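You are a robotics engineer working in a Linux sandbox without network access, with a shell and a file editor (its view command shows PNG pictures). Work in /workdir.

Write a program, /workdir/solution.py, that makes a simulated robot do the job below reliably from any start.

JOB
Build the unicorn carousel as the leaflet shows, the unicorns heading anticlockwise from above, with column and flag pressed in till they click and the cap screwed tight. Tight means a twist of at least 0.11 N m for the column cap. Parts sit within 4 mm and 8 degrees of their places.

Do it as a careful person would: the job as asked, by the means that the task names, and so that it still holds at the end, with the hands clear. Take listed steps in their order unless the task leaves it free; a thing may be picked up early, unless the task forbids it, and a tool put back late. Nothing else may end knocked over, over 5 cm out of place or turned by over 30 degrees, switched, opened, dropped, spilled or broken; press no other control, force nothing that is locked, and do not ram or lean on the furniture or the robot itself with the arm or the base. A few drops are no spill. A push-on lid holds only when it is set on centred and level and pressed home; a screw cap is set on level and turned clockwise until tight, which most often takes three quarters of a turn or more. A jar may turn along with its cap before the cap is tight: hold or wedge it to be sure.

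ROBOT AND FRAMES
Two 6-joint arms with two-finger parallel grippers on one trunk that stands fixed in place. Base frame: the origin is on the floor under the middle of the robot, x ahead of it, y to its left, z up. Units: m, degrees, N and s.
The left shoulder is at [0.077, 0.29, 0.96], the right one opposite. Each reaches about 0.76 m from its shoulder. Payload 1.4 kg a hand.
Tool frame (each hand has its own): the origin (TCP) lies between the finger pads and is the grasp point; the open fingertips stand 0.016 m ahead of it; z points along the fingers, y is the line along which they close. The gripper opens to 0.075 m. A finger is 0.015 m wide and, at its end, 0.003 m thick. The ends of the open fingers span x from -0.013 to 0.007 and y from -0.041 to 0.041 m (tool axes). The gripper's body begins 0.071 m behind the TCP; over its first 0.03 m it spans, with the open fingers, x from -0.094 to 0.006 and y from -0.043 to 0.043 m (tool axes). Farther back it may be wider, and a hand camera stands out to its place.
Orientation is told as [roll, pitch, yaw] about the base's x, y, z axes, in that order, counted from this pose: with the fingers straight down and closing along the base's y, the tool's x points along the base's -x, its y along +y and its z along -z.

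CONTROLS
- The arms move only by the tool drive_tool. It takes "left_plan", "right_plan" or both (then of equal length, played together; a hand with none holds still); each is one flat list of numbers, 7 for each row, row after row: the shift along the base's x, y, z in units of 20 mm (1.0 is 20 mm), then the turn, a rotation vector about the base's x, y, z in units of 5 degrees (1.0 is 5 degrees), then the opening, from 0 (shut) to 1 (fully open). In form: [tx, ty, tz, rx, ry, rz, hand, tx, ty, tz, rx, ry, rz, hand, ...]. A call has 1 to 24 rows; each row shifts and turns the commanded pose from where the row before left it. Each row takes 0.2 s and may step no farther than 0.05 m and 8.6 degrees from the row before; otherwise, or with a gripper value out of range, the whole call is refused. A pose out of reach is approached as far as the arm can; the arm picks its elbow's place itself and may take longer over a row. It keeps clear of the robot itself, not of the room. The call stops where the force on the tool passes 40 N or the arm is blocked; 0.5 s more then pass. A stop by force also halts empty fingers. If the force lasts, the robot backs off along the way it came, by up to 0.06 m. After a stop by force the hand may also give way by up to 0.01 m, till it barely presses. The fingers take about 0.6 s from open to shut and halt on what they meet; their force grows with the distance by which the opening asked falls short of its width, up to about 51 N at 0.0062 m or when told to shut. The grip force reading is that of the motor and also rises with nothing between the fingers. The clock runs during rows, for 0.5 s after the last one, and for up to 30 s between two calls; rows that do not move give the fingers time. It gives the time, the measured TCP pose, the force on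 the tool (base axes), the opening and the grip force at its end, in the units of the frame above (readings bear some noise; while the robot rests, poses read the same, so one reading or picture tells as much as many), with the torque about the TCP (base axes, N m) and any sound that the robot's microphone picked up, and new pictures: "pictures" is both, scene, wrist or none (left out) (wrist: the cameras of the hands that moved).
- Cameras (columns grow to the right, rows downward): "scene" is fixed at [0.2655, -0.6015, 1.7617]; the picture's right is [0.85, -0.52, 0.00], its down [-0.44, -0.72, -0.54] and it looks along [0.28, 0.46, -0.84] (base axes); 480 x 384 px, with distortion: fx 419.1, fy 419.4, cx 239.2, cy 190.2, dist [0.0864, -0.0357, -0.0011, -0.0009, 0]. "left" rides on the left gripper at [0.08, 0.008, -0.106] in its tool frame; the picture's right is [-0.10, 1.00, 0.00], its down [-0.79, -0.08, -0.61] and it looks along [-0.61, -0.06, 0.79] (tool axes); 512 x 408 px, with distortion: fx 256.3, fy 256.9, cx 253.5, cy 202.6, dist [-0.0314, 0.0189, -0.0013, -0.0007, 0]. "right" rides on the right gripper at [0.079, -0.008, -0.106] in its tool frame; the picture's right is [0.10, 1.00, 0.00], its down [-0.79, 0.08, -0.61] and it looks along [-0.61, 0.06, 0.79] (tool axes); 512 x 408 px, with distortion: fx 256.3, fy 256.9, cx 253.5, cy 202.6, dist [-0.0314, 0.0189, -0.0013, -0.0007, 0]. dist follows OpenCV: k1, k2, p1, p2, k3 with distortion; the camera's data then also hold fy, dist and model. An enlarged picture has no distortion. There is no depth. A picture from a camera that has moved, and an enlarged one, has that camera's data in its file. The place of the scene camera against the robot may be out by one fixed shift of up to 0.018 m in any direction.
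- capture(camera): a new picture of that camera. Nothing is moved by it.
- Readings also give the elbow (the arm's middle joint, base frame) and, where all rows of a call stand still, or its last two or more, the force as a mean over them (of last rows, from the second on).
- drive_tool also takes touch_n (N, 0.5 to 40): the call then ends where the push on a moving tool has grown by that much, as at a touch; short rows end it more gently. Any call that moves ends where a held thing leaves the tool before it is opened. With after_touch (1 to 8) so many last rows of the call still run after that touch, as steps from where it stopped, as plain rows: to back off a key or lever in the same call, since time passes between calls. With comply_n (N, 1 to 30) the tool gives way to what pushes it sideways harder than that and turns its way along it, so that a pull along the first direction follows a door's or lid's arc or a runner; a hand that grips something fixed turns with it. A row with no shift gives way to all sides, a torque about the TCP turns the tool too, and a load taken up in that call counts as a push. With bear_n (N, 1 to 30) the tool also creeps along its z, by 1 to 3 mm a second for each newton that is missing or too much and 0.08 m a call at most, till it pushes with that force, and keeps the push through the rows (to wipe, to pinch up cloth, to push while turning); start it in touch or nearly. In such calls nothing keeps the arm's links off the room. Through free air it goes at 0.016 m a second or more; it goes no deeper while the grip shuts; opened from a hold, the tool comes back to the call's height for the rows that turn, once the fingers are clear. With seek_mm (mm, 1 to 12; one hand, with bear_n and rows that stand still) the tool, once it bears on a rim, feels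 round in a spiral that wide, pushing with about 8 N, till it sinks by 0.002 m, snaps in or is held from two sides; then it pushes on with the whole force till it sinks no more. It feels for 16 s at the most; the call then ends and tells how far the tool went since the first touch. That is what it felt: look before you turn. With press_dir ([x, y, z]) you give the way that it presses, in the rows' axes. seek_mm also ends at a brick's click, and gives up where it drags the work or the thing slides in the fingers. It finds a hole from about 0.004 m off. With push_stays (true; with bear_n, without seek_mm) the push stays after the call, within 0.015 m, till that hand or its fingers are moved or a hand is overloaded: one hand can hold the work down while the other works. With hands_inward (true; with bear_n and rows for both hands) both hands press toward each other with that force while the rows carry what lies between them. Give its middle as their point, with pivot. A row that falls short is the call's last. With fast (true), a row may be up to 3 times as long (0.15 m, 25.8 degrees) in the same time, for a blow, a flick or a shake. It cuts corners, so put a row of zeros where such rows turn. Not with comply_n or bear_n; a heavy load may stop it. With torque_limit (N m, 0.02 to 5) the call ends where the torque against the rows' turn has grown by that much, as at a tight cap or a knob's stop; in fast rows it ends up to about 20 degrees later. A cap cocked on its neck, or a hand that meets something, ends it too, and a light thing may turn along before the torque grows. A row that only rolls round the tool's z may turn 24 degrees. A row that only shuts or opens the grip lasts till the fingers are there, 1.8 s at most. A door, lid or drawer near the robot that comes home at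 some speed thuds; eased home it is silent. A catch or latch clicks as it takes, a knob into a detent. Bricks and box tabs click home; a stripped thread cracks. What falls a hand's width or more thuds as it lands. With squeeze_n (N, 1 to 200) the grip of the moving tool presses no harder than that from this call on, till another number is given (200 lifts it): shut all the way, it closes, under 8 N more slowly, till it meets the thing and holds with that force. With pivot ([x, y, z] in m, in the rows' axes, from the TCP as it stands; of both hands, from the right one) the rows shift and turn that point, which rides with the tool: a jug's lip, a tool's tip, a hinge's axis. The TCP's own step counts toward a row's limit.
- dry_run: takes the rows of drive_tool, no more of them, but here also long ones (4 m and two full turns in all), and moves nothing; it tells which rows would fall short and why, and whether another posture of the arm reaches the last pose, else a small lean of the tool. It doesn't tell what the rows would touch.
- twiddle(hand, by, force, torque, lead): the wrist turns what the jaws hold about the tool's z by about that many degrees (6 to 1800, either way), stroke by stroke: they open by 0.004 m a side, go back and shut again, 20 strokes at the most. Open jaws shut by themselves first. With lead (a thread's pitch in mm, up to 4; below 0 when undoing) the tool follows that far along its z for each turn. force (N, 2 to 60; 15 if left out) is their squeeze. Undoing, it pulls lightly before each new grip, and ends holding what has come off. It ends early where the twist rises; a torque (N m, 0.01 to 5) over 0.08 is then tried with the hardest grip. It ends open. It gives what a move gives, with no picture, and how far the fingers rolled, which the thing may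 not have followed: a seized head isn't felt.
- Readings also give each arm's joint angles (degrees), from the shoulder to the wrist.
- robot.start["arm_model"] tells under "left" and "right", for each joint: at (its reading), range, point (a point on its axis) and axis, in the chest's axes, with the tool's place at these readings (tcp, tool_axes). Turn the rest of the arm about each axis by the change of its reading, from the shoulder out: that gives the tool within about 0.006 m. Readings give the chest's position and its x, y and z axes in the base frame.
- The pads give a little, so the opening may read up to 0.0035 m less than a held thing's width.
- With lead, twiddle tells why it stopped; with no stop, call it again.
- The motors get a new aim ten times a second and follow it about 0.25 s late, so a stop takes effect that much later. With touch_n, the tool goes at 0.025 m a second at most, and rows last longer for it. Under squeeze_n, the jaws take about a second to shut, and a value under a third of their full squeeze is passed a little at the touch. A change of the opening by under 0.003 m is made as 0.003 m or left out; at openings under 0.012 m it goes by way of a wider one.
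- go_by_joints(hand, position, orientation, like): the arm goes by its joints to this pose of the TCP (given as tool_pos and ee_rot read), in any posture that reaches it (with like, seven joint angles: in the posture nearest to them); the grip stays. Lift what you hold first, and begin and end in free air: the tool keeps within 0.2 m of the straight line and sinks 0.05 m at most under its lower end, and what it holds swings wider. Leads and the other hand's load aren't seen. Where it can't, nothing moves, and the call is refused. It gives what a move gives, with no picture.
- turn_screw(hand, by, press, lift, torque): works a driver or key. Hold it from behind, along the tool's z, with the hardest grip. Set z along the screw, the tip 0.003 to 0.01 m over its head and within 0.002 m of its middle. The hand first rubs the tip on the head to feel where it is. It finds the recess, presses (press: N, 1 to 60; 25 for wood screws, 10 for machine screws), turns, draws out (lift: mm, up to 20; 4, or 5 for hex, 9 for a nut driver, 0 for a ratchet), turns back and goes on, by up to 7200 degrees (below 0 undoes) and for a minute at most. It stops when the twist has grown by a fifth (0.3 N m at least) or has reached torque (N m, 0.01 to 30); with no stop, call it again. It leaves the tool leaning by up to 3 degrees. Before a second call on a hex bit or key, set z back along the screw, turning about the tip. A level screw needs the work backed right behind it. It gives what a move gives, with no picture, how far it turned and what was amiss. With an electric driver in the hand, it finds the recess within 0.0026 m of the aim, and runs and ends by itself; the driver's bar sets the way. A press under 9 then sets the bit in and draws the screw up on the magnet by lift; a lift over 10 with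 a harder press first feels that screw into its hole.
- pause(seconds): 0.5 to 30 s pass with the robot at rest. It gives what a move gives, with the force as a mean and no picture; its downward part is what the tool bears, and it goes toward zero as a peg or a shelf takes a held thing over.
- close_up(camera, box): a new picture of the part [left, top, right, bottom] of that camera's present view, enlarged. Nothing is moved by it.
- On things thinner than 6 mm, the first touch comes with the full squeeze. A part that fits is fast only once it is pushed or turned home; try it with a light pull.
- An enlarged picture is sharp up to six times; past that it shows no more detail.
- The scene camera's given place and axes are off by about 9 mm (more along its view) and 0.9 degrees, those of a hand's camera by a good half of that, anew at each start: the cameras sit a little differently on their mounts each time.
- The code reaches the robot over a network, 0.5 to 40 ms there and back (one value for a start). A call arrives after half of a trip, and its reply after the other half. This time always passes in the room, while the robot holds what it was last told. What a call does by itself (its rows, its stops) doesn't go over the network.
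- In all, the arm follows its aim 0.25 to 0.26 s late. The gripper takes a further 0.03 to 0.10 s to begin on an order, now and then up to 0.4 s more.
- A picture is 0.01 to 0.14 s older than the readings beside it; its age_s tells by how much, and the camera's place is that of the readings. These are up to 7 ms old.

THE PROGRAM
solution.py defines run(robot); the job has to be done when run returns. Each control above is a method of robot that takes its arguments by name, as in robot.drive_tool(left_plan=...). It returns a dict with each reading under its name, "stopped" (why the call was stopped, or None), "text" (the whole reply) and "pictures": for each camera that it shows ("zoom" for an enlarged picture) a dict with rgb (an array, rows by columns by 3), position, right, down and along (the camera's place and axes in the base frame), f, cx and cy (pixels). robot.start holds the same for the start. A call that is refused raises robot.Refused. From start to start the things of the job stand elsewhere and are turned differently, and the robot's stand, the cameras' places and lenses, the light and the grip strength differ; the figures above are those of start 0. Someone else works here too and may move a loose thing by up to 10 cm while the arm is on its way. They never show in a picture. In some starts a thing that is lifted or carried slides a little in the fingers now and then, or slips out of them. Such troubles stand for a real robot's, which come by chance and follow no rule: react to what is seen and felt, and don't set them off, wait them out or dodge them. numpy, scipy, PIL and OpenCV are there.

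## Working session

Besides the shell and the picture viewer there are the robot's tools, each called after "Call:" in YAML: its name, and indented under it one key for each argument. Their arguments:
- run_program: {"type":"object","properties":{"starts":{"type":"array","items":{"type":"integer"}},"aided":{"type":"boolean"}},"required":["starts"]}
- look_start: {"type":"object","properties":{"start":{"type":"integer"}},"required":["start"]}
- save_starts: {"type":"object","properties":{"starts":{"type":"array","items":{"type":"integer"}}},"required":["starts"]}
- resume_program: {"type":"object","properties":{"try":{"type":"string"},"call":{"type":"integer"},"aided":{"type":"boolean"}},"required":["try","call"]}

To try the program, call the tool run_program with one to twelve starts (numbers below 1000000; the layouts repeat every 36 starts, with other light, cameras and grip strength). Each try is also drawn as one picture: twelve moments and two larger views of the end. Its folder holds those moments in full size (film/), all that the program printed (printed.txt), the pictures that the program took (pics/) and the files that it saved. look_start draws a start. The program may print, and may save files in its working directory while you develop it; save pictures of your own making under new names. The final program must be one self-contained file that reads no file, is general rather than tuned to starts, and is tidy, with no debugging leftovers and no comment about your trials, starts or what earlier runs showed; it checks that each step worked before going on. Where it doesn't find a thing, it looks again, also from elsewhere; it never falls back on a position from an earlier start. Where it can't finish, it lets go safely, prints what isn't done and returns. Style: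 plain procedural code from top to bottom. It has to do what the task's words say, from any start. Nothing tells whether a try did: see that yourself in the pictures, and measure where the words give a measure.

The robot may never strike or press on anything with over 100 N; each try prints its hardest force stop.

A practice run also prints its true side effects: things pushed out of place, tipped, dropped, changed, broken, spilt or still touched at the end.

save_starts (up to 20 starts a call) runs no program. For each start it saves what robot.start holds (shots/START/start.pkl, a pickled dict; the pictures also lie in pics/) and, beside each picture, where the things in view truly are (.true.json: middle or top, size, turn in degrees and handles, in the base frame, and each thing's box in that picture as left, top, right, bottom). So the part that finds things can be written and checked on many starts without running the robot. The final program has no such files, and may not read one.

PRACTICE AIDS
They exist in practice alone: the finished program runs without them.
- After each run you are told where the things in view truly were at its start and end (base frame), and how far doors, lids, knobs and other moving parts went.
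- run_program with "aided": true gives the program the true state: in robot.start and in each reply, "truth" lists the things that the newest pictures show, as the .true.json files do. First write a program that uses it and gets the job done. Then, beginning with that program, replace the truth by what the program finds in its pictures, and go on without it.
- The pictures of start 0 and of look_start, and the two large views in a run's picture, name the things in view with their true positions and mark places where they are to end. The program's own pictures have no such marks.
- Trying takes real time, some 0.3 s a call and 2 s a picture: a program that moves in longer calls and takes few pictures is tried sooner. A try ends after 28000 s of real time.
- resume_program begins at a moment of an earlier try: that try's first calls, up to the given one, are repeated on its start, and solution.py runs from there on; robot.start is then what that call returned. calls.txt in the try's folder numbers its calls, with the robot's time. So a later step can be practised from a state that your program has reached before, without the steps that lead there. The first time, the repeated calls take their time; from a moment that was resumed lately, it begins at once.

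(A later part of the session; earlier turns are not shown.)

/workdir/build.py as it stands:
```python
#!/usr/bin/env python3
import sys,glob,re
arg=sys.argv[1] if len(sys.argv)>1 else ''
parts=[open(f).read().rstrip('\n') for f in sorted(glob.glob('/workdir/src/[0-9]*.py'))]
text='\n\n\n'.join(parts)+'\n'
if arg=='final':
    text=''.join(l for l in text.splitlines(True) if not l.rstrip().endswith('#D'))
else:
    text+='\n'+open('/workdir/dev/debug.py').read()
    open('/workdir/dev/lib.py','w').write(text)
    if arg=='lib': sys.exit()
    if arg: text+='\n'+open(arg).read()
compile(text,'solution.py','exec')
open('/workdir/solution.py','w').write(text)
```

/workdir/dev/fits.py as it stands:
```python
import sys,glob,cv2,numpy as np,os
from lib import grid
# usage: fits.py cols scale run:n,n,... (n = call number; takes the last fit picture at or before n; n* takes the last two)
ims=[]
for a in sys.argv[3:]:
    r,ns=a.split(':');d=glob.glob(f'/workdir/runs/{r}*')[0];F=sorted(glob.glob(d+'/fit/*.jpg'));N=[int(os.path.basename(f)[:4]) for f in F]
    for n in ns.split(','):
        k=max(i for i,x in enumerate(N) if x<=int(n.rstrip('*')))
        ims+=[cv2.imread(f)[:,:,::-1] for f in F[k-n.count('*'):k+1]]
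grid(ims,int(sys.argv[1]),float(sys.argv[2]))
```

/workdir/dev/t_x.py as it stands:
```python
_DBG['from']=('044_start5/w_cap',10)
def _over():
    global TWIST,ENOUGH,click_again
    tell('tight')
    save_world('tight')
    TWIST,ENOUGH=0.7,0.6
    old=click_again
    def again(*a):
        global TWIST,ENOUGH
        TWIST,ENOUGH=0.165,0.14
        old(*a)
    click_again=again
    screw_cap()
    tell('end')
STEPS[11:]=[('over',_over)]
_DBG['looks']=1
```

Call:
resume_program:
  try: "044_start5"
  call: 903

```text
start 5: the program crashed; ended at 1855 s after 63 calls; force stops 0; side effects: merry deck is still touched; merry cap is still touched; picture: runs/061_start5/film.png
truly, at the start (base frame, m): carousel base middle [0.47, -0.022, 0.763], turned -72.0 degrees; bearing disc middle [0.449, -0.552, 0.745], turned 178.0 degrees; carousel deck middle [0.598, -0.414, 0.764], turned 131.0 degrees; carousel pole middle [0.427, -0.277, 0.811], turned -90.0 degrees; long straw middle [0.625, -0.027, 0.76], turned -78.0 degrees; foam unicorn middle [0.382, 0.332, 0.779], turned 175.0 degrees; carousel pole middle [0.427, -0.327, 0.811], turned -90.0 degrees; short straw middle [0.625, -0.132, 0.749], turned 160.0 degrees; foam unicorn middle [0.377, 0.282, 0.779], turned 175.0 degrees; carousel pole middle [0.427, -0.377, 0.811], turned -90.0 degrees; long straw middle [0.437, -0.454, 0.769], turned 39.0 degrees; foam unicorn middle [0.372, 0.232, 0.779], turned 175.0 degrees; carousel pole middle [0.427, -0.427, 0.811], turned -90.0 degrees; short straw middle [0.401, -0.173, 0.749], turned -17.0 degrees; foam unicorn middle [0.367, 0.182, 0.779], turned 175.0 degrees; striped canopy middle [0.582, 0.334, 0.774], turned -23.0 degrees
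truly, at the end (base frame, m): carousel base middle [0.47, -0.022, 0.763], turned -72.0 degrees; carousel deck middle [0.47, -0.022, 0.787], turned -137.0 degrees; carousel pole middle [0.508, -0.064, 0.837], turned 60.0 degrees; long straw middle [0.429, -0.061, 0.807], turned 111.0 degrees; foam unicorn middle [0.51, 0.016, 0.843], turned 135.0 degrees; short straw middle [0.432, 0.019, 0.796], turned 84.0 degrees; foam unicorn middle [0.432, 0.017, 0.822], turned -136.0 degrees; carousel pole middle [0.429, -0.06, 0.837], turned 76.0 degrees; long straw middle [0.511, 0.015, 0.807], turned 174.0 degrees; foam unicorn middle [0.43, -0.061, 0.843], turned -48.0 degrees; carousel pole middle [0.432, 0.019, 0.837], turned -152.0 degrees; foam unicorn middle [0.509, -0.063, 0.822], turned 45.0 degrees; striped canopy middle [0.47, -0.023, 0.909], turned -93.0 degrees; striped column middle [0.47, -0.022, 0.869], turned -33.0 degrees; column cap middle [0.47, -0.022, 0.955], turned 174.0 degrees; roof flag middle [0.602, 0.103, 0.747], turned 125.0 degrees
Traceback (most recent call last):
  File "solution.py", line 2964, in run
    step(*arguments)
    ~~~~^^^^^^^^^^^^
  File "solution.py", line 2908, in tighten
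    return screw_cap()
  File "solution.py", line 2647, in screw_cap
    readings = screw_stroke(arm, run, point, force, idle, twist > FELT)
  File "solution.py", line 2575, in screw_stroke
    step, readings, strain = 0, [], [0.0] * wary
                                    ~~~~~~^~~~~~
TypeError: can't multiply sequence by non-int of type 'numpy.bool'
```

```bash
cd /workdir; ./lg 061 'axle' 220 | head -120
```

```text
[0|1731] screwing left 3.3 25 70.0
[5|1748] sight right 0.79 0.74 [247] [141] [ 2.5 -0.5 -2.3][0.13 0.37 0.08] [-0.2  0.3 31.2]
[5|1748] pinch [ 13.4  29.8 -26.4][-0.06  0.05  0.  ] 27.6
[14|1766] sight left 0.80 0.68 [94] [159] [-2.3  0.9 -0.2][-0.09  0.26 -0.  ] [ 0.7 -0.  64.2]
[14|1766] cap at 155.5
[41|1806] twists 3:116 6:84 9:86 12:89 15:76 18:97 21:149 24:126 43.7
[44|1815] sight left 0.76 0.64 [93] [156] [-2.5  0.9 -0.4][-0.33  0.28 -0.  ] [ 0.6 -0.5 64.1]
[44|1815] cap at 155.4
[56|1840] twists 3:11 6:11 9:-6 12:14 15:-1 18:12 21:-2 24:-17 31.6
[60|1851] sight right 0.85 0.83 [189] [124] [ 0.2  0.6 -3.1][-0.1   0.29 -0.02] [ 0.1  0.1 31.4]
[60|1851] pinch [ 1.6  1.  -1.3][ 0.29 -0.94  0.27] 16.1
[61|1851] sight left 0.79 0.58 [94] [156] [-1.8 -0.6 -0.1][-0.29  0.09  0.  ] [ 0.4 -0.6 63.1]
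[61|1851] cap at 154.4
```

```bash
cd /workdir; sed -i 's/step, readings, strain = 0, \[\], \[0.0\] \* wary/step, readings, strain = 0, [], [0.0] if wary else []/' src/85_turning.py; ./build.py dev/t_x.py
```

```text
(no output)
```

Call:
resume_program:
  try: "044_start5"
  call: 903

```text
start 5: the program ran to its end; ended at 2189 s after 251 calls; force stops 0; side effects: none; picture: runs/062_start5/film.png
truly, at the start (base frame, m): carousel base middle [0.47, -0.022, 0.763], turned -72.0 degrees; bearing disc middle [0.449, -0.552, 0.745], turned 178.0 degrees; carousel deck middle [0.598, -0.414, 0.764], turned 131.0 degrees; carousel pole middle [0.427, -0.277, 0.811], turned -90.0 degrees; long straw middle [0.625, -0.027, 0.76], turned -78.0 degrees; foam unicorn middle [0.382, 0.332, 0.779], turned 175.0 degrees; carousel pole middle [0.427, -0.327, 0.811], turned -90.0 degrees; short straw middle [0.625, -0.132, 0.749], turned 160.0 degrees; foam unicorn middle [0.377, 0.282, 0.779], turned 175.0 degrees; carousel pole middle [0.427, -0.377, 0.811], turned -90.0 degrees; long straw middle [0.437, -0.454, 0.769], turned 39.0 degrees; foam unicorn middle [0.372, 0.232, 0.779], turned 175.0 degrees; carousel pole middle [0.427, -0.427, 0.811], turned -90.0 degrees; short straw middle [0.401, -0.173, 0.749], turned -17.0 degrees; foam unicorn middle [0.367, 0.182, 0.779], turned 175.0 degrees; striped canopy middle [0.582, 0.334, 0.774], turned -23.0 degrees
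truly, at the end (base frame, m): carousel base middle [0.444, -0.018, 0.763], turned -84.0 degrees; bearing disc middle [0.444, -0.018, 0.767], turned 152.0 degrees; carousel deck middle [0.444, -0.018, 0.787], turned -177.0 degrees; long straw middle [0.388, -0.02, 0.807], turned 77.0 degrees; foam unicorn middle [0.5, -0.011, 0.843], turned 91.0 degrees; carousel pole middle [0.5, -0.012, 0.837], turned 77.0 degrees; short straw middle [0.442, 0.038, 0.796], turned 44.0 degrees; foam unicorn middle [0.441, 0.037, 0.822], turned 175.0 degrees; long straw middle [0.5, -0.014, 0.807], turned 129.0 degrees; foam unicorn middle [0.389, -0.021, 0.843], turned -82.0 degrees; carousel pole middle [0.442, 0.036, 0.837], turned 168.0 degrees; foam unicorn middle [0.448, -0.073, 0.822], turned 7.0 degrees; striped canopy middle [0.445, -0.017, 0.909], turned -132.0 degrees; roof crown middle [0.516, -0.146, 0.752], turned -143.0 degrees; striped column middle [0.444, -0.018, 0.869], turned -73.0 degrees; column cap middle [0.444, -0.018, 0.951], turned -18.0 degrees
Stopped, because the deck is not where it was. Not done: over
```

```bash
cd /workdir; ./lg 062 'axle' 200 57 | head -120
```

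```text
[60|1851] sight right 0.83 0.82 [188] [122] [-0.1  0.7 -3.5][-0.03 -0.    0.01] [-0.1  0.1 31.3]
[60|1851] pinch [ 3.2  0.6 -1. ][ 0.54 -0.07 -0.55] 16.1
[64|1856] sight left 0.79 0.65 [95] [157] [-2.5  1.  -0.3][-0.44  0.15 -0.  ] [ 0.  -0.  63.2]
[64|1856] cap at 154.5
[76|1881] twists 3:5 6:-16 9:-51 12:-1 15:-19 18:15 21:20 24:7 31.3
[80|1892] sight right 0.84 0.85 [196] [127] [ 1.2  0.5 -3.1][-0.01  0.18 -0.01] [ 0.1  0.1 31.4]
[80|1892] pinch [-1.2  0.2 -0.8][-0.51  0.09  0.35] 16.7
[81|1892] sight left 0.79 0.63 [97] [159] [-2.9 -1.1 -0.5][0.05 0.36 0.  ] [-0.   0.1 62.1]
[81|1892] cap at 153.4
[93|1917] twists 3:-39 6:4 9:0 12:28 15:33 18:-7 21:-21 24:11 31.3
[97|1928] sight right 0.84 0.84 [193] [127] [-0.3  0.1 -3.2][0.05 0.17 0.01] [ 0.2  0.  31.4]
[97|1928] pinch [-1.1  0.3 -0.7][-0.59  0.13  0.18] 16.7
[98|1928] sight left 0.81 0.67 [96] [159] [-1.9 -1.5 -0.1][0.08 0.09 0.  ] [-0.   0.1 61.1]
[98|1928] cap at 152.4
[108|1948] twists 3:21 6:34 9:15 12:1 15:18 18:-3 21:11 24:37 31.3
[112|1959] sight right 0.83 0.85 [195] [127] [ 0.5  0.  -3.2][ 0.07  0.21 -0.01] [ 0.1  0.  31.3]
[112|1959] pinch [-0.8  0.4 -0.7][-0.66  0.18  0.1 ] 16.7
[113|1959] sight left 0.81 0.67 [95] [155] [-1.6 -1.6 -0.1][0.17 0.06 0.  ] [-0.   0.1 60. ]
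[113|1959] cap at 151.3
[128|1986] twists 3:17 6:-3 9:21 12:-19 15:3 18:7 21:1 24:-22 31.6
[132|1997] sight right 0.81 0.85 [197] [127] [ 0.7 -0.1 -3.3][ 0.02  0.19 -0.01] [ 0.1  0.  31.3]
[132|1997] pinch [-0.5  0.4 -0.7][-0.68  0.25  0.1 ] 16.4
[133|1997] sight left 0.80 0.65 [94] [155] [-1.4 -1.5  0.1][0.09 0.15 0.  ] [ 0.1  0.3 59.2]
[133|1997] cap at 150.5
[146|2014] twists 3:43 6:134 7:169 31.3
[151|2022] saved s11
[152|2022] saved tight
[152|2022] screwing right 3.4 25 70.0
[157|2042] sight left 0.79 0.86 [229] [172] [ 0.2  1.1 -0.2][-0.02 -0.2  -0.08] [ 0.2  0.2 31.8]
[157|2042] pinch [ 11.2 -39.   -7.1][-0.25 -1.41  0.02] 27.3
[169|2066] sight right 0.78 0.65 [95] [155] [-0.6 -1.7 -0.1][-0.17  0.32 -0.  ] [-0.1 -0.5 58.6]
[169|2066] cap at 149.9
[195|2104] twists 3:100 6:111 9:91 12:56 15:96 18:93 21:123 24:100 44.6
[198|2113] sight right 0.79 0.50 [93] [151] [-0.2 -2.5  0.3][-0.1   0.24 -0.  ] [-0.4 -0.3 58.6]
[198|2113] cap at 149.9
[241|2163] twists 3:208 4:254 5:289 6:290 7:292 8:234 9:268 10:284 31.3
[244|2169] sight left 0.43 0.12 [116] [134] [-3.5 -3.   5.5][-0.42  0.97 -0.06] [-0.4 -0.3 30.3]
[251|2189] saved end
```

```bash
cd /workdir; ./build.py
```

```text
(no output)
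```

Call:
run_program:
  starts: [5,1,2,6]

```text
start 5: the program ran to its end; ended at 2342 s after 1228 calls; force stops 0; side effects: none; picture: runs/063_start5/film.png
truly, at the start (base frame, m): carousel base middle [0.47, -0.022, 0.763], turned -72.0 degrees; bearing disc middle [0.449, -0.552, 0.745], turned 178.0 degrees; carousel deck middle [0.598, -0.414, 0.764], turned 131.0 degrees; carousel pole middle [0.427, -0.277, 0.811], turned -90.0 degrees; long straw middle [0.625, -0.027, 0.76], turned -78.0 degrees; foam unicorn middle [0.382, 0.332, 0.779], turned 175.0 degrees; carousel pole middle [0.427, -0.327, 0.811], turned -90.0 degrees; short straw middle [0.625, -0.132, 0.749], turned 160.0 degrees; foam unicorn middle [0.377, 0.282, 0.779], turned 175.0 degrees; carousel pole middle [0.427, -0.377, 0.811], turned -90.0 degrees; long straw middle [0.437, -0.454, 0.769], turned 39.0 degrees; foam unicorn middle [0.372, 0.232, 0.779], turned 175.0 degrees; carousel pole middle [0.427, -0.427, 0.811], turned -90.0 degrees; short straw middle [0.401, -0.173, 0.749], turned -17.0 degrees; foam unicorn middle [0.367, 0.182, 0.779], turned 175.0 degrees; striped canopy middle [0.582, 0.334, 0.774], turned -23.0 degrees
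truly, at the end (base frame, m): carousel base middle [0.471, -0.021, 0.763], turned -73.0 degrees; carousel deck middle [0.472, -0.021, 0.787], turned 99.0 degrees; carousel pole middle [0.463, 0.034, 0.837], turned -111.0 degrees; long straw middle [0.527, -0.013, 0.807], turned -161.0 degrees; foam unicorn middle [0.527, -0.011, 0.843], turned 99.0 degrees; short straw middle [0.48, -0.076, 0.796], turned -86.0 degrees; foam unicorn middle [0.462, 0.034, 0.822], turned -170.0 degrees; long straw middle [0.416, -0.03, 0.807], turned 31.0 degrees; foam unicorn middle [0.416, -0.03, 0.843], turned -79.0 degrees; carousel pole middle [0.48, -0.077, 0.837], turned -125.0 degrees; short straw middle [0.463, 0.034, 0.796], turned -157.0 degrees; foam unicorn middle [0.48, -0.076, 0.822], turned 8.0 degrees; striped canopy middle [0.472, -0.021, 0.909], turned -95.0 degrees; roof crown middle [0.471, -0.021, 0.937], turned 175.0 degrees; striped column middle [0.472, -0.021, 0.869], turned -143.0 degrees; column cap middle [0.472, -0.021, 0.951], turned 60.0 degrees
The carousel is built.

start 1: the program ran to its end; ended at 2921 s after 1703 calls; force stops 0; side effects: none; picture: runs/063_start1/film.png
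truly, at the start (base frame, m): carousel base middle [0.593, 0.006, 0.763], turned -85.0 degrees; bearing disc middle [0.621, -0.133, 0.745], turned -23.0 degrees; carousel deck middle [0.655, -0.438, 0.764], turned 18.0 degrees; carousel pole middle [0.527, -0.227, 0.811], turned -90.0 degrees; long straw middle [0.404, -0.315, 0.76], turned -60.0 degrees; foam unicorn middle [0.497, 0.406, 0.779], turned -174.0 degrees; carousel pole middle [0.527, -0.277, 0.811], turned -90.0 degrees; short straw middle [0.455, -0.072, 0.749], turned 165.0 degrees; foam unicorn middle [0.502, 0.357, 0.779], turned -174.0 degrees; carousel pole middle [0.527, -0.327, 0.811], turned -90.0 degrees; long straw middle [0.52, -0.465, 0.76], turned 158.0 degrees; foam unicorn middle [0.507, 0.307, 0.779], turned -174.0 degrees; carousel pole middle [0.527, -0.377, 0.811], turned -90.0 degrees; short straw middle [0.474, -0.235, 0.758], turned 52.0 degrees; foam unicorn middle [0.513, 0.257, 0.779], turned -174.0 degrees; striped canopy middle [0.666, 0.462, 0.775], turned 3.0 degrees
truly, at the end (base frame, m): carousel base middle [0.601, 0.005, 0.763], turned -83.0 degrees; carousel deck middle [0.601, 0.005, 0.787], turned 149.0 degrees; carousel pole middle [0.65, -0.024, 0.837], turned 85.0 degrees; long straw middle [0.649, -0.024, 0.807], turned -26.0 degrees; foam unicorn middle [0.553, 0.032, 0.843], turned -117.0 degrees; carousel pole middle [0.573, -0.043, 0.837], turned 53.0 degrees; short straw middle [0.573, -0.043, 0.796], turned -70.0 degrees; foam unicorn middle [0.63, 0.053, 0.822], turned 150.0 degrees; carousel pole middle [0.631, 0.052, 0.837], turned 91.0 degrees; foam unicorn middle [0.65, -0.022, 0.843], turned 62.0 degrees; carousel pole middle [0.553, 0.033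, 0.837], turned -46.0 degrees; short straw middle [0.63, 0.053, 0.796], turned -173.0 degrees; foam unicorn middle [0.573, -0.044, 0.822], turned -30.0 degrees; striped canopy middle [0.601, 0.005, 0.909], turned -39.0 degrees; roof crown middle [0.601, 0.005, 0.937], turned 10.0 degrees; striped column middle [0.601, 0.005, 0.869], turned 3.0 degrees
The carousel is built.

start 2: the program ran to its end; ended at 606 s after 298 calls; force stops 0; side effects: none; picture: runs/063_start2/film.png
truly, at the start (base frame, m): carousel base middle [0.52, -0.035, 0.763], turned -87.0 degrees; bearing disc middle [0.347, -0.318, 0.754], turned 87.0 degrees; carousel deck middle [0.591, -0.415, 0.764], turned -108.0 degrees; carousel pole middle [0.424, -0.299, 0.811], turned -87.0 degrees; long straw middle [0.464, -0.149, 0.76], turned -148.0 degrees; foam unicorn middle [0.394, 0.35, 0.779], turned 180.0 degrees; carousel pole middle [0.427, -0.349, 0.811], turned -87.0 degrees; short straw middle [0.298, -0.117, 0.749], turned 7.0 degrees; foam unicorn middle [0.394, 0.3, 0.779], turned -180.0 degrees; carousel pole middle [0.429, -0.399, 0.811], turned -87.0 degrees; long straw middle [0.452, -0.294, 0.769], turned 161.0 degrees; foam unicorn middle [0.394, 0.25, 0.779], turned -180.0 degrees; carousel pole middle [0.431, -0.449, 0.811], turned -87.0 degrees; short straw middle [0.351, -0.19, 0.749], turned -18.0 degrees; foam unicorn middle [0.394, 0.2, 0.779], turned -180.0 degrees; striped canopy middle [0.579, 0.383, 0.774], turned -114.0 degrees
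truly, at the end (base frame, m): carousel base middle [0.52, -0.035, 0.763], turned -87.0 degrees; carousel deck middle [0.52, -0.035, 0.787], turned -106.0 degrees; carousel pole middle [0.424, -0.299, 0.811], turned -87.0 degrees; long straw middle [0.464, -0.149, 0.76], turned -148.0 degrees; foam unicorn middle [0.394, 0.35, 0.779], turned 180.0 degrees; carousel pole middle [0.427, -0.349, 0.811], turned -87.0 degrees; short straw middle [0.298, -0.117, 0.749], turned 7.0 degrees; foam unicorn middle [0.394, 0.3, 0.779], turned -180.0 degrees; carousel pole middle [0.429, -0.399, 0.811], turned -87.0 degrees; long straw middle [0.452, -0.294, 0.769], turned 161.0 degrees; foam unicorn middle [0.394, 0.25, 0.779], turned -180.0 degrees; carousel pole middle [0.431, -0.449, 0.811], turned -87.0 degrees; short straw middle [0.351, -0.19, 0.749], turned -18.0 degrees; foam unicorn middle [0.394, 0.2, 0.779], turned -180.0 degrees; striped canopy middle [0.579, 0.383, 0.774], turned -114.0 degrees; roof crown middle [0.633, 0.044, 0.752], turned -62.0 degrees
Stopped, because no posture for the left arm to go to. Not done: the deck, the column, the poles, the straws, the unicorns, the canopy, the cap, screwing the cap tight, the crown, the flag

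start 6: the program ran to its end; ended at 2757 s after 1530 calls; force stops 0; side effects: none; picture: runs/063_start6/film.png
truly, at the start (base frame, m): carousel base middle [0.39, 0.0, 0.763], turned -90.0 degrees; bearing disc middle [0.352, -0.137, 0.745], turned 130.0 degrees; carousel deck middle [0.597, -0.398, 0.761], turned -113.0 degrees; carousel pole middle [0.352, -0.236, 0.811], turned -92.0 degrees; long straw middle [0.297, -0.35, 0.769], turned 106.0 degrees; foam unicorn middle [0.269, 0.426, 0.779], turned 175.0 degrees; carousel pole middle [0.351, -0.286, 0.811], turned -92.0 degrees; short straw middle [0.53, -0.248, 0.758], turned -40.0 degrees; foam unicorn middle [0.265, 0.376, 0.779], turned 175.0 degrees; carousel pole middle [0.349, -0.336, 0.811], turned -92.0 degrees; long straw middle [0.507, -0.066, 0.76], turned 1.0 degrees; foam unicorn middle [0.261, 0.326, 0.779], turned 175.0 degrees; carousel pole middle [0.347, -0.386, 0.811], turned -92.0 degrees; short straw middle [0.208, -0.343, 0.749], turned 103.0 degrees; foam unicorn middle [0.257, 0.276, 0.779], turned 175.0 degrees; striped canopy middle [0.448, 0.256, 0.777], turned -7.0 degrees
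truly, at the end (base frame, m): carousel base middle [0.391, 0.002, 0.763], turned -89.0 degrees; bearing disc middle [0.391, 0.002, 0.767], turned 129.0 degrees; carousel deck middle [0.391, 0.002, 0.787], turned 0.0 degrees; carousel pole middle [0.391, -0.052, 0.837], turned 75.0 degrees; long straw middle [0.447, 0.002, 0.807], turned 107.0 degrees; foam unicorn middle [0.269, 0.426, 0.779], turned 175.0 degrees; carousel pole middle [0.335, 0.002, 0.837], turned 15.0 degrees; short straw middle [0.391, -0.054, 0.796], turned 28.0 degrees; foam unicorn middle [0.265, 0.376, 0.779], turned 175.0 degrees; carousel pole middle [0.447, 0.002, 0.837], turned 105.0 degrees; long straw middle [0.335, 0.002, 0.807], turned 51.0 degrees; foam unicorn middle [0.456, 0.393, 0.779], turned -44.0 degrees; carousel pole middle [0.389, 0.06, 0.837], turned -135.0 degrees; short straw middle [0.391, 0.058, 0.796], turned -7.0 degrees; foam unicorn middle [0.257, 0.276, 0.779], turned 175.0 degrees; striped canopy middle [0.448, 0.256, 0.777], turned -7.0 degrees
Stopped, because the white unicorn does not go on. Not done: the unicorns, the canopy, the cap, screwing the cap tight, the crown, the flag
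```

```bash
cd /workdir; for s in 5 1 2 6; do echo == $s; grep -h "MISHAP\|EVENT\|shove\|in hand\|moved \[" runs/063_start$s/log.txt | cut -c1-170 | head -30; grep PUT runs/063_start$s/log.txt | tail -1; done
```

```text
== 5
[173|436] shove left 3.3 [572.1  80.6 765.1 607.1 123.9 765.1] [ 0.6  -0.29 -0.74]
[352|762] EVENT right ['heard: snap']
[545|1068] MISHAP the pole does not go home
[1216|2320] EVENT left ['heard: snap']
[1178|2251] PUT flag real 1854
== 1
[337|644] MISHAP the deck does not go on
[442|803] EVENT right ['heard: snap']
[600|1004] MISHAP the pole does not go on
[683|1142] in hand 0.48 -> 0.61 [-2.9 -3.5 -0.6][ 2.32 -1.63 -0.  ]
[756|1225] MISHAP the pole does not go on
[945|1517] MISHAP the pole does not go on
[1311|2231] in hand 0.39 -> 0.71 [ 5.9 -2.5 -2.9][ 3.12  2.98 -0.25]
[1337|2276] EVENT left ['stopped in row 6 (left hand): the held thing left the tool; the commanded pose is now the measured one']
[1337|2276] MISHAP the left arm was stopped
[1362|2335] in hand 0.22 -> 0.58 [-11.1  12.9  -5.4][ 8.81 14.07  5.09]
[1367|2347] in hand 0.48 -> 0.47 [0.8 0.6 0.4][-0.18  0.11 -1.03]
[1370|2350] in hand 0.49 -> 0.66 [-0.   2.8  0.6][ 1.34 -0.15 -6.49]
[1693|2902] EVENT left ['heard: snap']
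[1654|2834] PUT flag real 2233
== 2
[280|566] MISHAP the carousel is not as it was
[288|582] carousel moved [-120.  120.    0.]
[288|582] MISHAP the carousel is not as it was
[293|596] carousel moved [-120.  104.    0.]
[293|596] MISHAP the carousel is not as it was
[293|596] MISHAP no posture for the left arm to go to
[293|596] MISHAP no posture for the left arm to go to
[297|602] carousel moved [-120.  120.    0.]
[297|602] MISHAP the carousel is not as it was
[297|602] MISHAP no posture for the left arm to go to
[297|602] MISHAP no posture for the left arm to go to
[297|602] MISHAP no posture for the left arm to go to
[221|482] PUT deck real 179
== 6
[238|514] EVENT right ['heard: snap']
[321|652] MISHAP the pole is not in its place
[437|883] MISHAP the carousel is not as it was
[702|1357] MISHAP the carousel is not as it was
[790|1505] MISHAP the carousel is not as it was
[927|1736] MISHAP the carousel is not as it was
[1093|2015] MISHAP the white unicorn does not go on
[1106|2051] in hand 0.48 -> 0.53 [-0.  -0.6  1. ][-1.9  -0.05 -0.81]
[1110|2058] in hand 0.44 -> 0.53 [-0.1 -0.2  0.3][-0.36 -0.72 -1.07]
[1113|2062] in hand 0.46 -> 0.55 [0.5 0.8 0.8][-0.41 -0.59 -1.07]
[1116|2066] in hand 0.45 -> 0.54 [1.1 1.4 0.6][-0.21 -0.66 -0.86]
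[1119|2070] in hand 0.50 -> 0.53 [ 0.3  0.7 -0. ][ 1.06 -0.9  -0.87]
[1122|2073] in hand 0.46 -> 0.53 [0.9 1.1 0.2][ 0.78 -0.92 -0.45]
[1136|2098] in hand 0.45 -> 0.48 [ 1.5  2.6 -1.9][ 6.43 -2.57 -0.04]
[1139|2102] in hand 0.46 -> 0.52 [1.4 1.8 0.3][ 1.53 -0.94  0.01]
[1142|2106] in hand 0.49 -> 0.52 [1.3 1.4 0. ][ 1.64 -1.35  0.08]
[1158|2128] in hand 0.43 -> 0.49 [0.2 0.6 0.1][ 0.44 -0.91 -1.13]
[1201|2189] MISHAP the white unicorn does not go on
[1236|2274] in hand 0.49 -> 0.53 [ 0.8  0.8 -0.1][ 0.63 -0.64  0.43]
[1289|2340] in hand 0.49 -> 0.51 [ 0.3  0.2 -0.1][0.14 0.03 0.57]
[1289|2340] MISHAP the white unicorn does not go on
[1367|2485] MISHAP the white unicorn does not go on
[1436|2590] MISHAP the white unicorn does not go on
[1522|2732] MISHAP the white unicorn does not go on
[659|1259] PUT white unicorn real 671
```

```bash
cd /workdir; ./lg 063_start2 'xxx' 190 255 293 | head -70; ls runs/063_start2/fit | tail -22 | tr '\n' ' '
```

```text
[255|542] lower 0.0 4.3 [0.9 0.3 4.3][ 0.29  0.07 -0.12] [-1.   -2.2   4.1  -0.06  0.16  0.04]
[257|542]   axle 0.75 0.88 [ 66 152] base [ 0.3  0.5 -1.8][ 0.01 -0.26 -0.  ] cam [ 1.3  0.6 -0.7][0.29 0.06 0.3 ]
[257|542] look deck [0.85 0.93] [364 321] [-0.   0.1 -0. ][-0.    0.   -0.05]
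[257|542] engage [ 0.58 -0.06 -2.6 ]
[260|544]   axle 0.77 0.89 [ 59 175] base [-0.4 -0.3 -0.3][-0.03 -0.16  0.  ] cam [1.  0.9 0.2][0.15 0.01 0.28]
[260|544] look deck [0.87 0.94] [363 326] [ 0.  -0.  -0.1][-0.06 -0.   -0.01]
[260|544] aim 0 [-1.9 -0.7 -2.9][-0.19 -0.1   0.  ]
[265|555]   settled [ 0.3  0.5 -1.5][ 0.07 -0.64  0.07]
[267|555]   axle 0.81 0.90 [ 63 172] base [-0.3  0.1 -0.8][ 0.01 -0.18  0.  ] cam [1.  0.8 0.1][0.19 0.04 0.27]
[267|555] look deck [0.86 0.92] [363 326] [-0.  0.  0.][-0.01 -0.01  0.04]
[267|555] aim 1 [ 0.1  0.6 -2. ][ 0.15 -0.66  0.  ]
[269|559]   settled [ 0.2 -0.  -1. ][-0.12 -0.84  0.33]
[271|559]   axle 0.78 0.86 [ 64 171] base [ 0.1 -0.1 -1.2][-0.02 -0.25  0.  ] cam [ 1.   0.7 -0.6][0.19 0.08 0.25]
[271|559] look deck [0.86 0.93] [363 328] [-0.  -0.1  0. ][ 0.02  0.03 -0.04]
[271|559] aim 2 [ 0.3  0.  -1.6][-0.2  -0.91  0.01]
[272|561] plunge -1.5 [ 0.    0.66  0.   -0.1  -0.    0.  ] [-3.9  -2.1  -0.5   0.01 -0.01  0.01]
[274|561]   axle 0.77 0.86 [ 64 159] base [ 0.3  0.  -1.6][-0.03 -0.26 -0.  ] cam [ 1.3  0.4 -0.7][0.28 0.07 0.26]
[274|561] look deck [0.86 0.93] [363 323] [ 0.1  0.  -0.1][ 0.03 -0.04  0.02]
[274|561] engage [-1.32 -1.09 -1.14]
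[275|564] plunge -1.7 [ 0.    0.07  0.   -0.   -0.    0.  ] [-4.1  -1.6   0.3  -0.04  0.03  0.02]
[277|564]   axle 0.77 0.87 [ 63 156] base [-0.4 -0.1 -1.9][ 0.04 -0.23 -0.  ] cam [ 1.   0.4 -0.8][0.27 0.06 0.22]
[277|564] look deck [0.84 0.93] [363 324] [-0.  0.  0.][ 0.03 -0.01 -0.01]
[277|564] engage [-1.21 -0.97 -1.33]
[278|566] lower 0.0 2.1 [0.8 0.2 2.1][ 0.21  0.35 -0.07] [ 0.6   0.8   1.   -0.01  0.15 -0.01]
[280|566]   axle 0.18 0.35 [40 86] base [ 1.8 -1.4  5.1][0.02 0.29 0.  ] cam [ 2.1 -0.6 -1.6][ 0.11 -0.09  0.27]
[280|566]   axle 0.05 0.29 [50 68] base [ 4.7 -7.2  2.2][-0.01  0.25  0.  ] cam [ 1.4 -0.   0. ][ 0.13 -0.36  0.23]
[280|566]   axle 0.05 0.32 [47 84] base [ 4.7 -4.9  1.1][ 0.15 -0.02 -0.  ] cam [ 0.9  0.5 -0.8][-0.02  0.1   0.21]
[280|566]   axle 0.10 0.31 [48 80] base [ 6.1 -6.   1.3][ 0.16 -0.02  0.  ] cam [ 1.4  0.2 -0.5][-0.14  0.03  0.26]
[280|566]   axle 0.07 0.39 [45 95] base [ 2.6 -4.4  1.2][-0.1  0.1 -0. ] cam [ 0.8  0.6 -0.9][ 0.39 -0.11  0.21]
[280|566] MISHAP the carousel is not as it was
[288|582]   axle 0.23 0.26 [180 218] base [-2.1 -1.7 -3.6][ 0.08 -0.12 -0.  ] cam [ 0.1  0.8 -0.3][0.21 0.02 0.18]
[288|582]   axle 0.23 0.26 [184 220] base [-4.4 -3.1 -1.3][ 0.04 -0.07 -0.  ] cam [ 0.3  0.1 -0.8][0.09 0.1  0.04]
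[288|582]   axle 0.10 0.21 [183 219] base [5.4 7.4 1.9][-0.12 -0.02  0.  ] cam [-0.2 -0.7 -0.6][-0.04  0.25 -0.16]
[288|582]   axle 0.09 0.23 [182 215] base [22.3 12.9  3.2][-0.05 -0.06  0.  ] cam [1.4 0.5 0.8][ 0.09 -0.45  0.19]
[288|582]   axle 0.14 0.23 [183 217] base [23.9 13.1  2.5][-0.03 -0.12  0.  ] cam [1.4 0.5 1. ][ 0.1  -0.49  0.21]
[288|582] carousel moved [-120.  120.    0.]
[288|582]   axle 0.06 0.00 [52  0] base [-0.3 -0.4 -1.1][-0.03  0.02 -0.  ] cam [0. 0. 0.][ 0. -0. -0.]
[288|582]   axle 0.11 0.00 [54  0] base [-2.1 -2.6 -1.8][-0.04  0.02 -0.  ] cam [0. 0. 0.][ 0. -0. -0.]
[288|582]   axle 0.09 0.00 [54  0] base [-3.4 -3.1 -1. ][-0.02  0.01  0.  ] cam [0. 0. 0.][ 0. -0. -0.]
[288|582]   axle 0.11 0.00 [53  0] base [-3.9 -3.3 -0.6][-0.01  0.01 -0.  ] cam [0. 0. 0.][ 0. -0. -0.]
[288|582]   axle 0.16 0.00 [54  0] base [-3.8 -3.7 -0.4][-0.01  0.01 -0.  ] cam [0. 0. 0.][ 0. -0. -0.]
[288|582] MISHAP the carousel is not as it was
[293|596]   axle 0.17 0.19 [206 162] base [ 0.3  0.1 -0. ][-0.01  0.01 -0.  ] cam [-0.6 -0.8  0.6][-0.33  0.2  -0.05]
[293|596]   axle 0.08 0.18 [205 159] base [ 0.6  2.7 -0.3][-0.04 -0.01 -0.  ] cam [-0.5 -0.3  0.3][-0.13  0.16 -0.06]
[293|596]   axle 0.13 0.13 [208 170] base [  0.8 -17.6   1.9][ 0.04 -0.01 -0.  ] cam [ 0.7 -0.3  0.1][-0.12 -0.17  0.15]
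[293|596]   axle 0.16 0.13 [209 171] base [  1.1 -20.6   0.9][ 0.05  0.02 -0.  ] cam [ 0.5 -0.8  0.4][-0.3  -0.09  0.15]
[293|596]   axle 0.14 0.12 [210 170] base [ -5.1 -23.1   0.3][ 0.02 -0.01 -0.  ] cam [ 0.6 -1.1  0.6][-0.41 -0.1   0.2 ]
[293|596] carousel moved [-120.  104.    0.]
[293|596]   axle 0.00 0.13 [0 5] base [-0.   0.1 -0. ][ 0.  0. -0.] cam [ 0.1 -0.2  0.1][-0.08 -0.01  0.05]
[293|596]   axle 0.00 0.05 [ 0 12] base [ 0.1 -0.2  0. ][ 0.  0. -0.] cam [-0.1  0.2 -0.1][ 0.07  0.02 -0.04]
[293|596]   axle 0.00 0.07 [0 5] base [-0.1  0.4 -0. ][ 0.  0. -0.] cam [ 0.1 -0.2  0.1][-0.06 -0.    0.03]
[293|596]   axle 0.00 0.13 [0 5] base [-0.1  0.6 -0. ][ 0.  0. -0.] cam [ 0.  -0.2  0.1][-0.05  0.    0.03]
[293|596]   axle 0.00 0.13 [0 5] base [-0.   0.8 -0. ][ 0.  0. -0.] cam [ 0.  -0.1  0.1][-0.05  0.01  0.02]
[293|596] MISHAP the carousel is not as it was
[293|596] MISHAP no posture for the left arm to go to
[293|596] MISHAP no posture for the left arm to go to
0253.jpg 0254.jpg 0256.jpg 0257.jpg 0259.jpg 0260.jpg 0266.jpg 0267.jpg 0270.jpg 0271.jpg 0273.jpg 0274.jpg 0276.jpg 0277.jpg 0279.jpg 0280.jpg 0285.jpg 0288.jpg 0291.jpg 0293.jpg 0295.jpg 0297.jpg 
```

View /workdir/runs/063_start1/film.png

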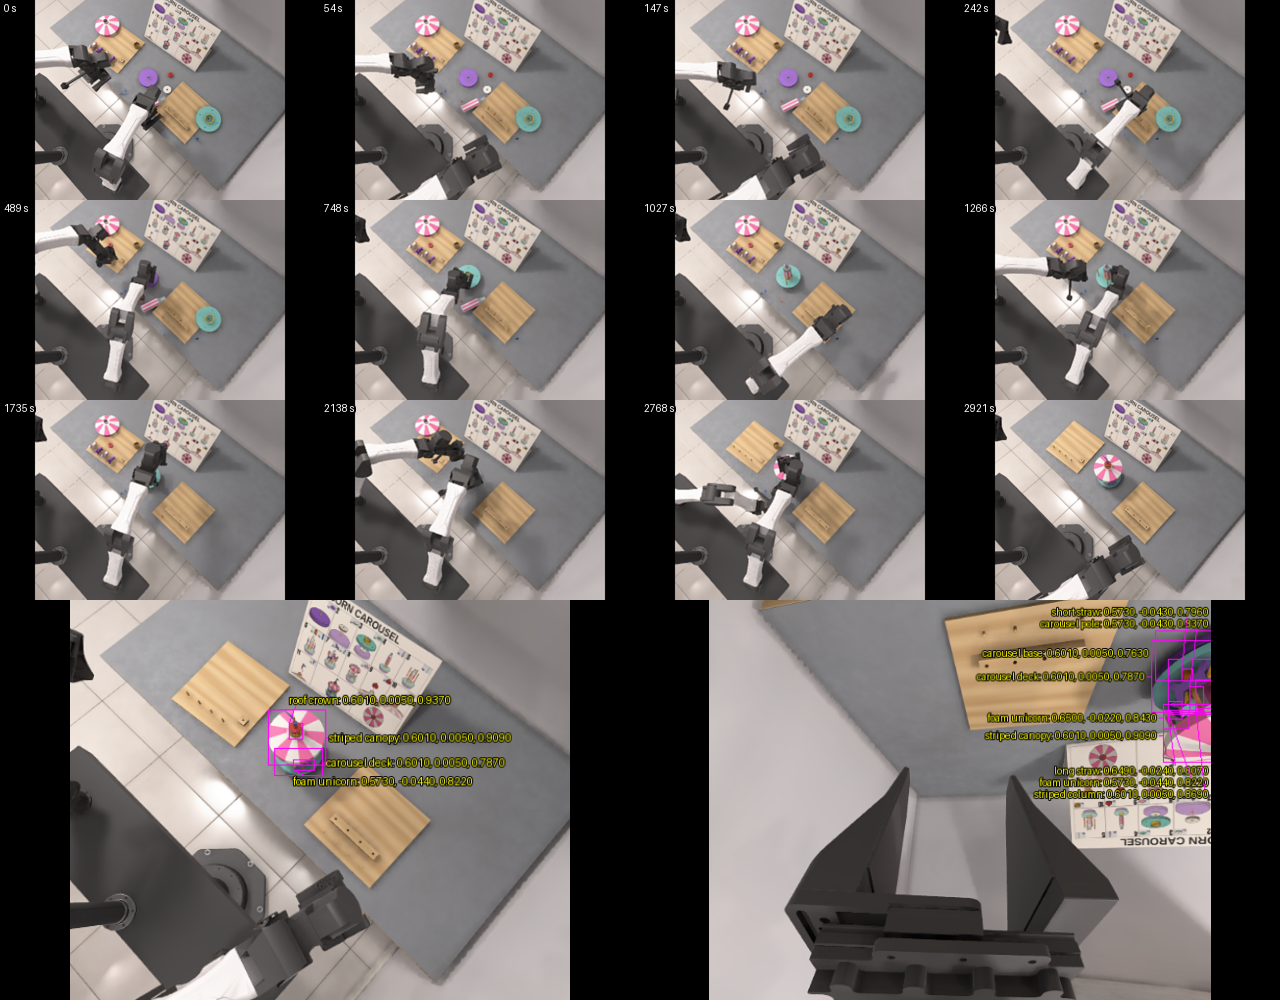

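```bash
cd /workdir; ./py fits.py 3 0.85 063_start2:276,277,279,280,285,288;  ./lg 063_start2 'axle' 190 221 256 | head -40
```

```text
[221|482] look disc [0.81 0.9 ] [102  58] [-1.  -0.4  2.1][-0.5   0.14 -5.42]
[221|482] ON share 0.79 colours 0.82 of 0.76 [-1.  -0.4  2.1][-0.5   0.14 -5.42]
[221|482] saved w01
[221|482] saved s03
[221|482] PUT deck real 179
[221|482] plan deck right 0.4
[227|500] gap -1.2
[227|500] take deck right share 0.89 colours 0.79 [ 3.1 -1.4  0.7][-0.12  0.16  0.27]
[232|510]   width 50.2 36.0 [-0.2 -0.9  0.9][-1.22 -0.03  0.39]
[235|520] watch seen 1.00 1.00 across 1.00 [-175.9  234.   164.3]
[235|520] right [ 31.96  31.97 102.89   2.25  -1.48  -0.73]
[237|520] look deck [0.84 0.94] [362 329] [ 1.4  1.2 -3.6][ 1.46  0.34 -0.54]
[237|520] aim 0 [  1.3  -3.3 -11. ][-1.78 -0.07  0.01]
[243|533]   settled [ 1.8  1.3 -0.2][-0.02 -0.92  0.71]
[245|533] look deck [0.86 0.93] [368 324] [ 0.  -0.  -0.1][-0.03 -0.02 -0.06]
[245|533] aim 1 [1.8 1.1 0.4][-0.07 -0.98  0.01]
[246|535]   settled [-0.3 -0.2 -0.9][-0.36 -0.49 -0.  ]
[248|535] look deck [0.85 0.93] [363 325] [0.1 0.  0.1][ 0.03 -0.03 -0.02]
[248|535] aim 2 [-0.5 -0.2 -1.1][-0.4  -0.46  0.  ]
[249|537] plunge -1.3 [0.   0.52 0.04 0.02 0.   0.  ] [-3.9  -2.2   1.1  -0.01  0.01 -0.04]
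[251|537] look deck [0.87 0.94] [363 321] [0. 0. 0.][ 0.   -0.02  0.04]
[251|537] engage [-1.07 -1.12 -1.37]
[252|540] plunge -1.7 [ 0.    0.04  0.   -0.    0.    0.  ] [-4.2  -2.5   1.    0.01  0.03  0.01]
[254|540] look deck [0.85 0.93] [363 322] [ 0. -0. -0.][0.   0.   0.01]
[254|540] engage [-0.94 -1.07 -1.53]
[255|542] lower 0.0 4.3 [0.9 0.3 4.3][ 0.29  0.07 -0.12] [-1.   -2.2   4.1  -0.06  0.16  0.04]
```

View /tmp/a.png

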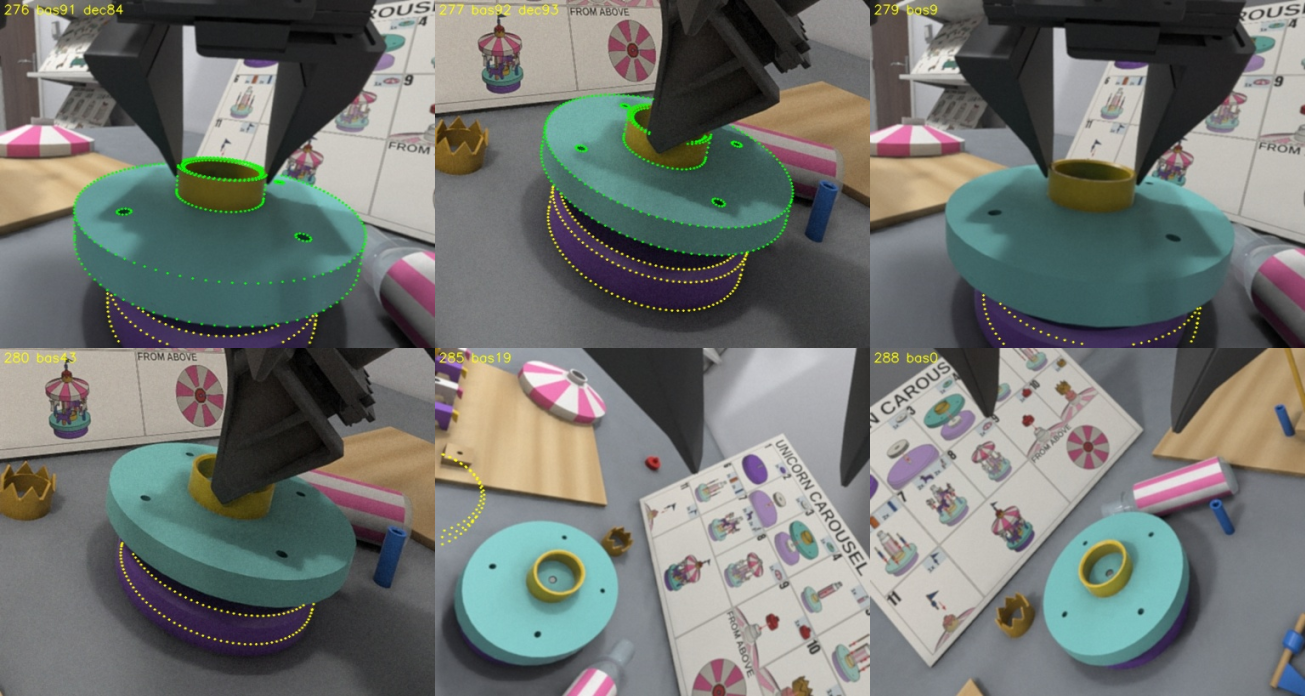

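```bash
cd /workdir; ./lg 063_start6 'xxx' 170 432 437;  ./lg 063_start6 'xxx' 170 699 702; ./lg 063_start6 'xxx' 170 787 790 | tail -8; ./py fits.py 4 0.65 063_start6:436,437,701,702,789,790,926,927
```

```text
[432|880] plunge 4.9 [ 0.    0.56 -0.6   0.25  0.24  0.  ] [-2.3  -7.2   5.4  -0.01  0.12  0.04]
[434|880]   axle 0.52 0.68 [211 320] base [-0.4  1.1  2.3][-0.49  0.57  0.  ] cam [-0.5 -2.6  0.9][ 0.27  0.24 -0.08]
[434|880]   axle 0.41 0.65 [212 324] base [-0.1  1.1  1.7][-0.38  0.53  0.  ] cam [-0.3 -2.7  0.6][ 0.31  0.18 -0.08]
[434|880]   axle 0.41 0.59 [208 341] base [0.7 3.8 1.2][-0.13  0.38 -0.  ] cam [-0.   0.3  0.8][ 0.31  0.05 -0.05]
[434|880]   axle 0.50 0.63 [222 330] base [-0.1 -1.   0.8][-0.32  0.57 -0.  ] cam [-0.5 -3.5 -0.4][0.15 0.28 0.05]
[434|880]   spin found 4 [122. 118.  91.   3.]
[434|880] look pole [0.6  0.89] [70 73] [-0.5 -0.4 -0.4][-0.29  0.34 -0.01]
[434|880]   poles 0.52[-2.4  0.4] 0.35[-1.8  2.1] 0.92[-0.4  5.5]
[434|880] engage [-0.6   2.88  3.72]
[437|883]   axle 0.36 0.60 [208 343] base [ 1.8  1.9 -1. ][-0.49  0.47 -0.  ] cam [-0.7 -2.3 -1.4][ 0.34 -0.29  0.02]
[437|883]   axle 0.36 0.58 [211 347] base [1.7 3.5 1.5][-0.18  0.39 -0.  ] cam [-0.  -0.4  0.6][ 0.19 -0.02  0.05]
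[437|883]   axle 0.35 0.59 [209 342] base [1.6 3.7 1.6][-0.16  0.38 -0.  ] cam [ 0.  -0.3  0.9][ 0.21 -0.03  0.02]
[437|883]   axle 0.39 0.59 [207 335] base [1.6 2.6 0.4][-0.41  0.42 -0.  ] cam [-0.6 -2.  -0. ][ 0.36 -0.26 -0.02]
[437|883]   axle 0.35 0.57 [205 345] base [ 1.7  4.8 -0.5][-0.26  0.4  -0.  ] cam [-0.5 -0.2 -0.3][ 0.49 -0.24 -0.02]
[437|883] MISHAP the carousel is not as it was
[700|1357]   settled [ 0.2  0.6 -1.5][ 0.6  -0.09 -0.32]
[702|1357]   axle 0.52 0.58 [372 296] base [0.6 1.  1. ][-0.17 -0.56 -0.  ] cam [1.7 0.1 0.6][0.07 0.18 0.09]
[702|1357]   axle 0.47 0.48 [384 330] base [0.1 1.3 2.6][ 0.01 -0.02 -0.  ] cam [-2.1  0.6  1.2][0.27 0.61 0.05]
[702|1357]   axle 0.56 0.62 [377 299] base [0.7 1.1 0.6][-0.14 -0.63 -0.  ] cam [1.7 0.3 0.2][0.02 0.21 0.1 ]
[702|1357]   axle 0.54 0.60 [378 299] base [0.6 1.1 1. ][-0.14 -0.58  0.  ] cam [1.7 0.2 0.6][0.12 0.19 0.04]
[702|1357]   axle 0.50 0.57 [390 306] base [0.5 1.3 1.4][-0.07 -0.4  -0.  ] cam [0.8 0.2 1.6][-0.    0.15  0.14]
[702|1357] MISHAP the carousel is not as it was
[787|1501] aim 3 [-0.1 -1.  -0.3][0.99 0.59 0.63]
[788|1505] plunge 0.8 [ 0.    0.36 -0.11  0.48 -0.    0.09] [-5.    2.6   2.    0.1  -0.03  0.06]
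[790|1505]   axle 0.48 0.53 [353 300] base [0.5 0.3 2.5][-0.29 -0.44  0.  ] cam [ 1.7 -1.6  1.2][-0.19  0.22 -0.25]
[790|1505]   axle 0.52 0.55 [356 300] base [0.5 0.3 3.1][-0.29 -0.46 -0.  ] cam [ 1.8 -1.4  0.9][-0.12  0.28 -0.26]
[790|1505]   axle 0.52 0.55 [350 302] base [0.6 0.2 1.8][-0.3  -0.52  0.  ] cam [ 1.5 -1.9  0.8][-0.16  0.18 -0.2 ]
[790|1505]   axle 0.51 0.53 [353 301] base [0.6 0.2 2. ][-0.3  -0.52  0.  ] cam [ 1.5 -1.9  0.8][-0.14  0.17 -0.2 ]
[790|1505]   axle 0.50 0.35 [371 301] base [-0.2  0.2  2.4][-0.31  0.01 -0.  ] cam [-0.  -0.5 -1.5][-0.08 -0.2   0.04]
[790|1505] MISHAP the carousel is not as it was
```

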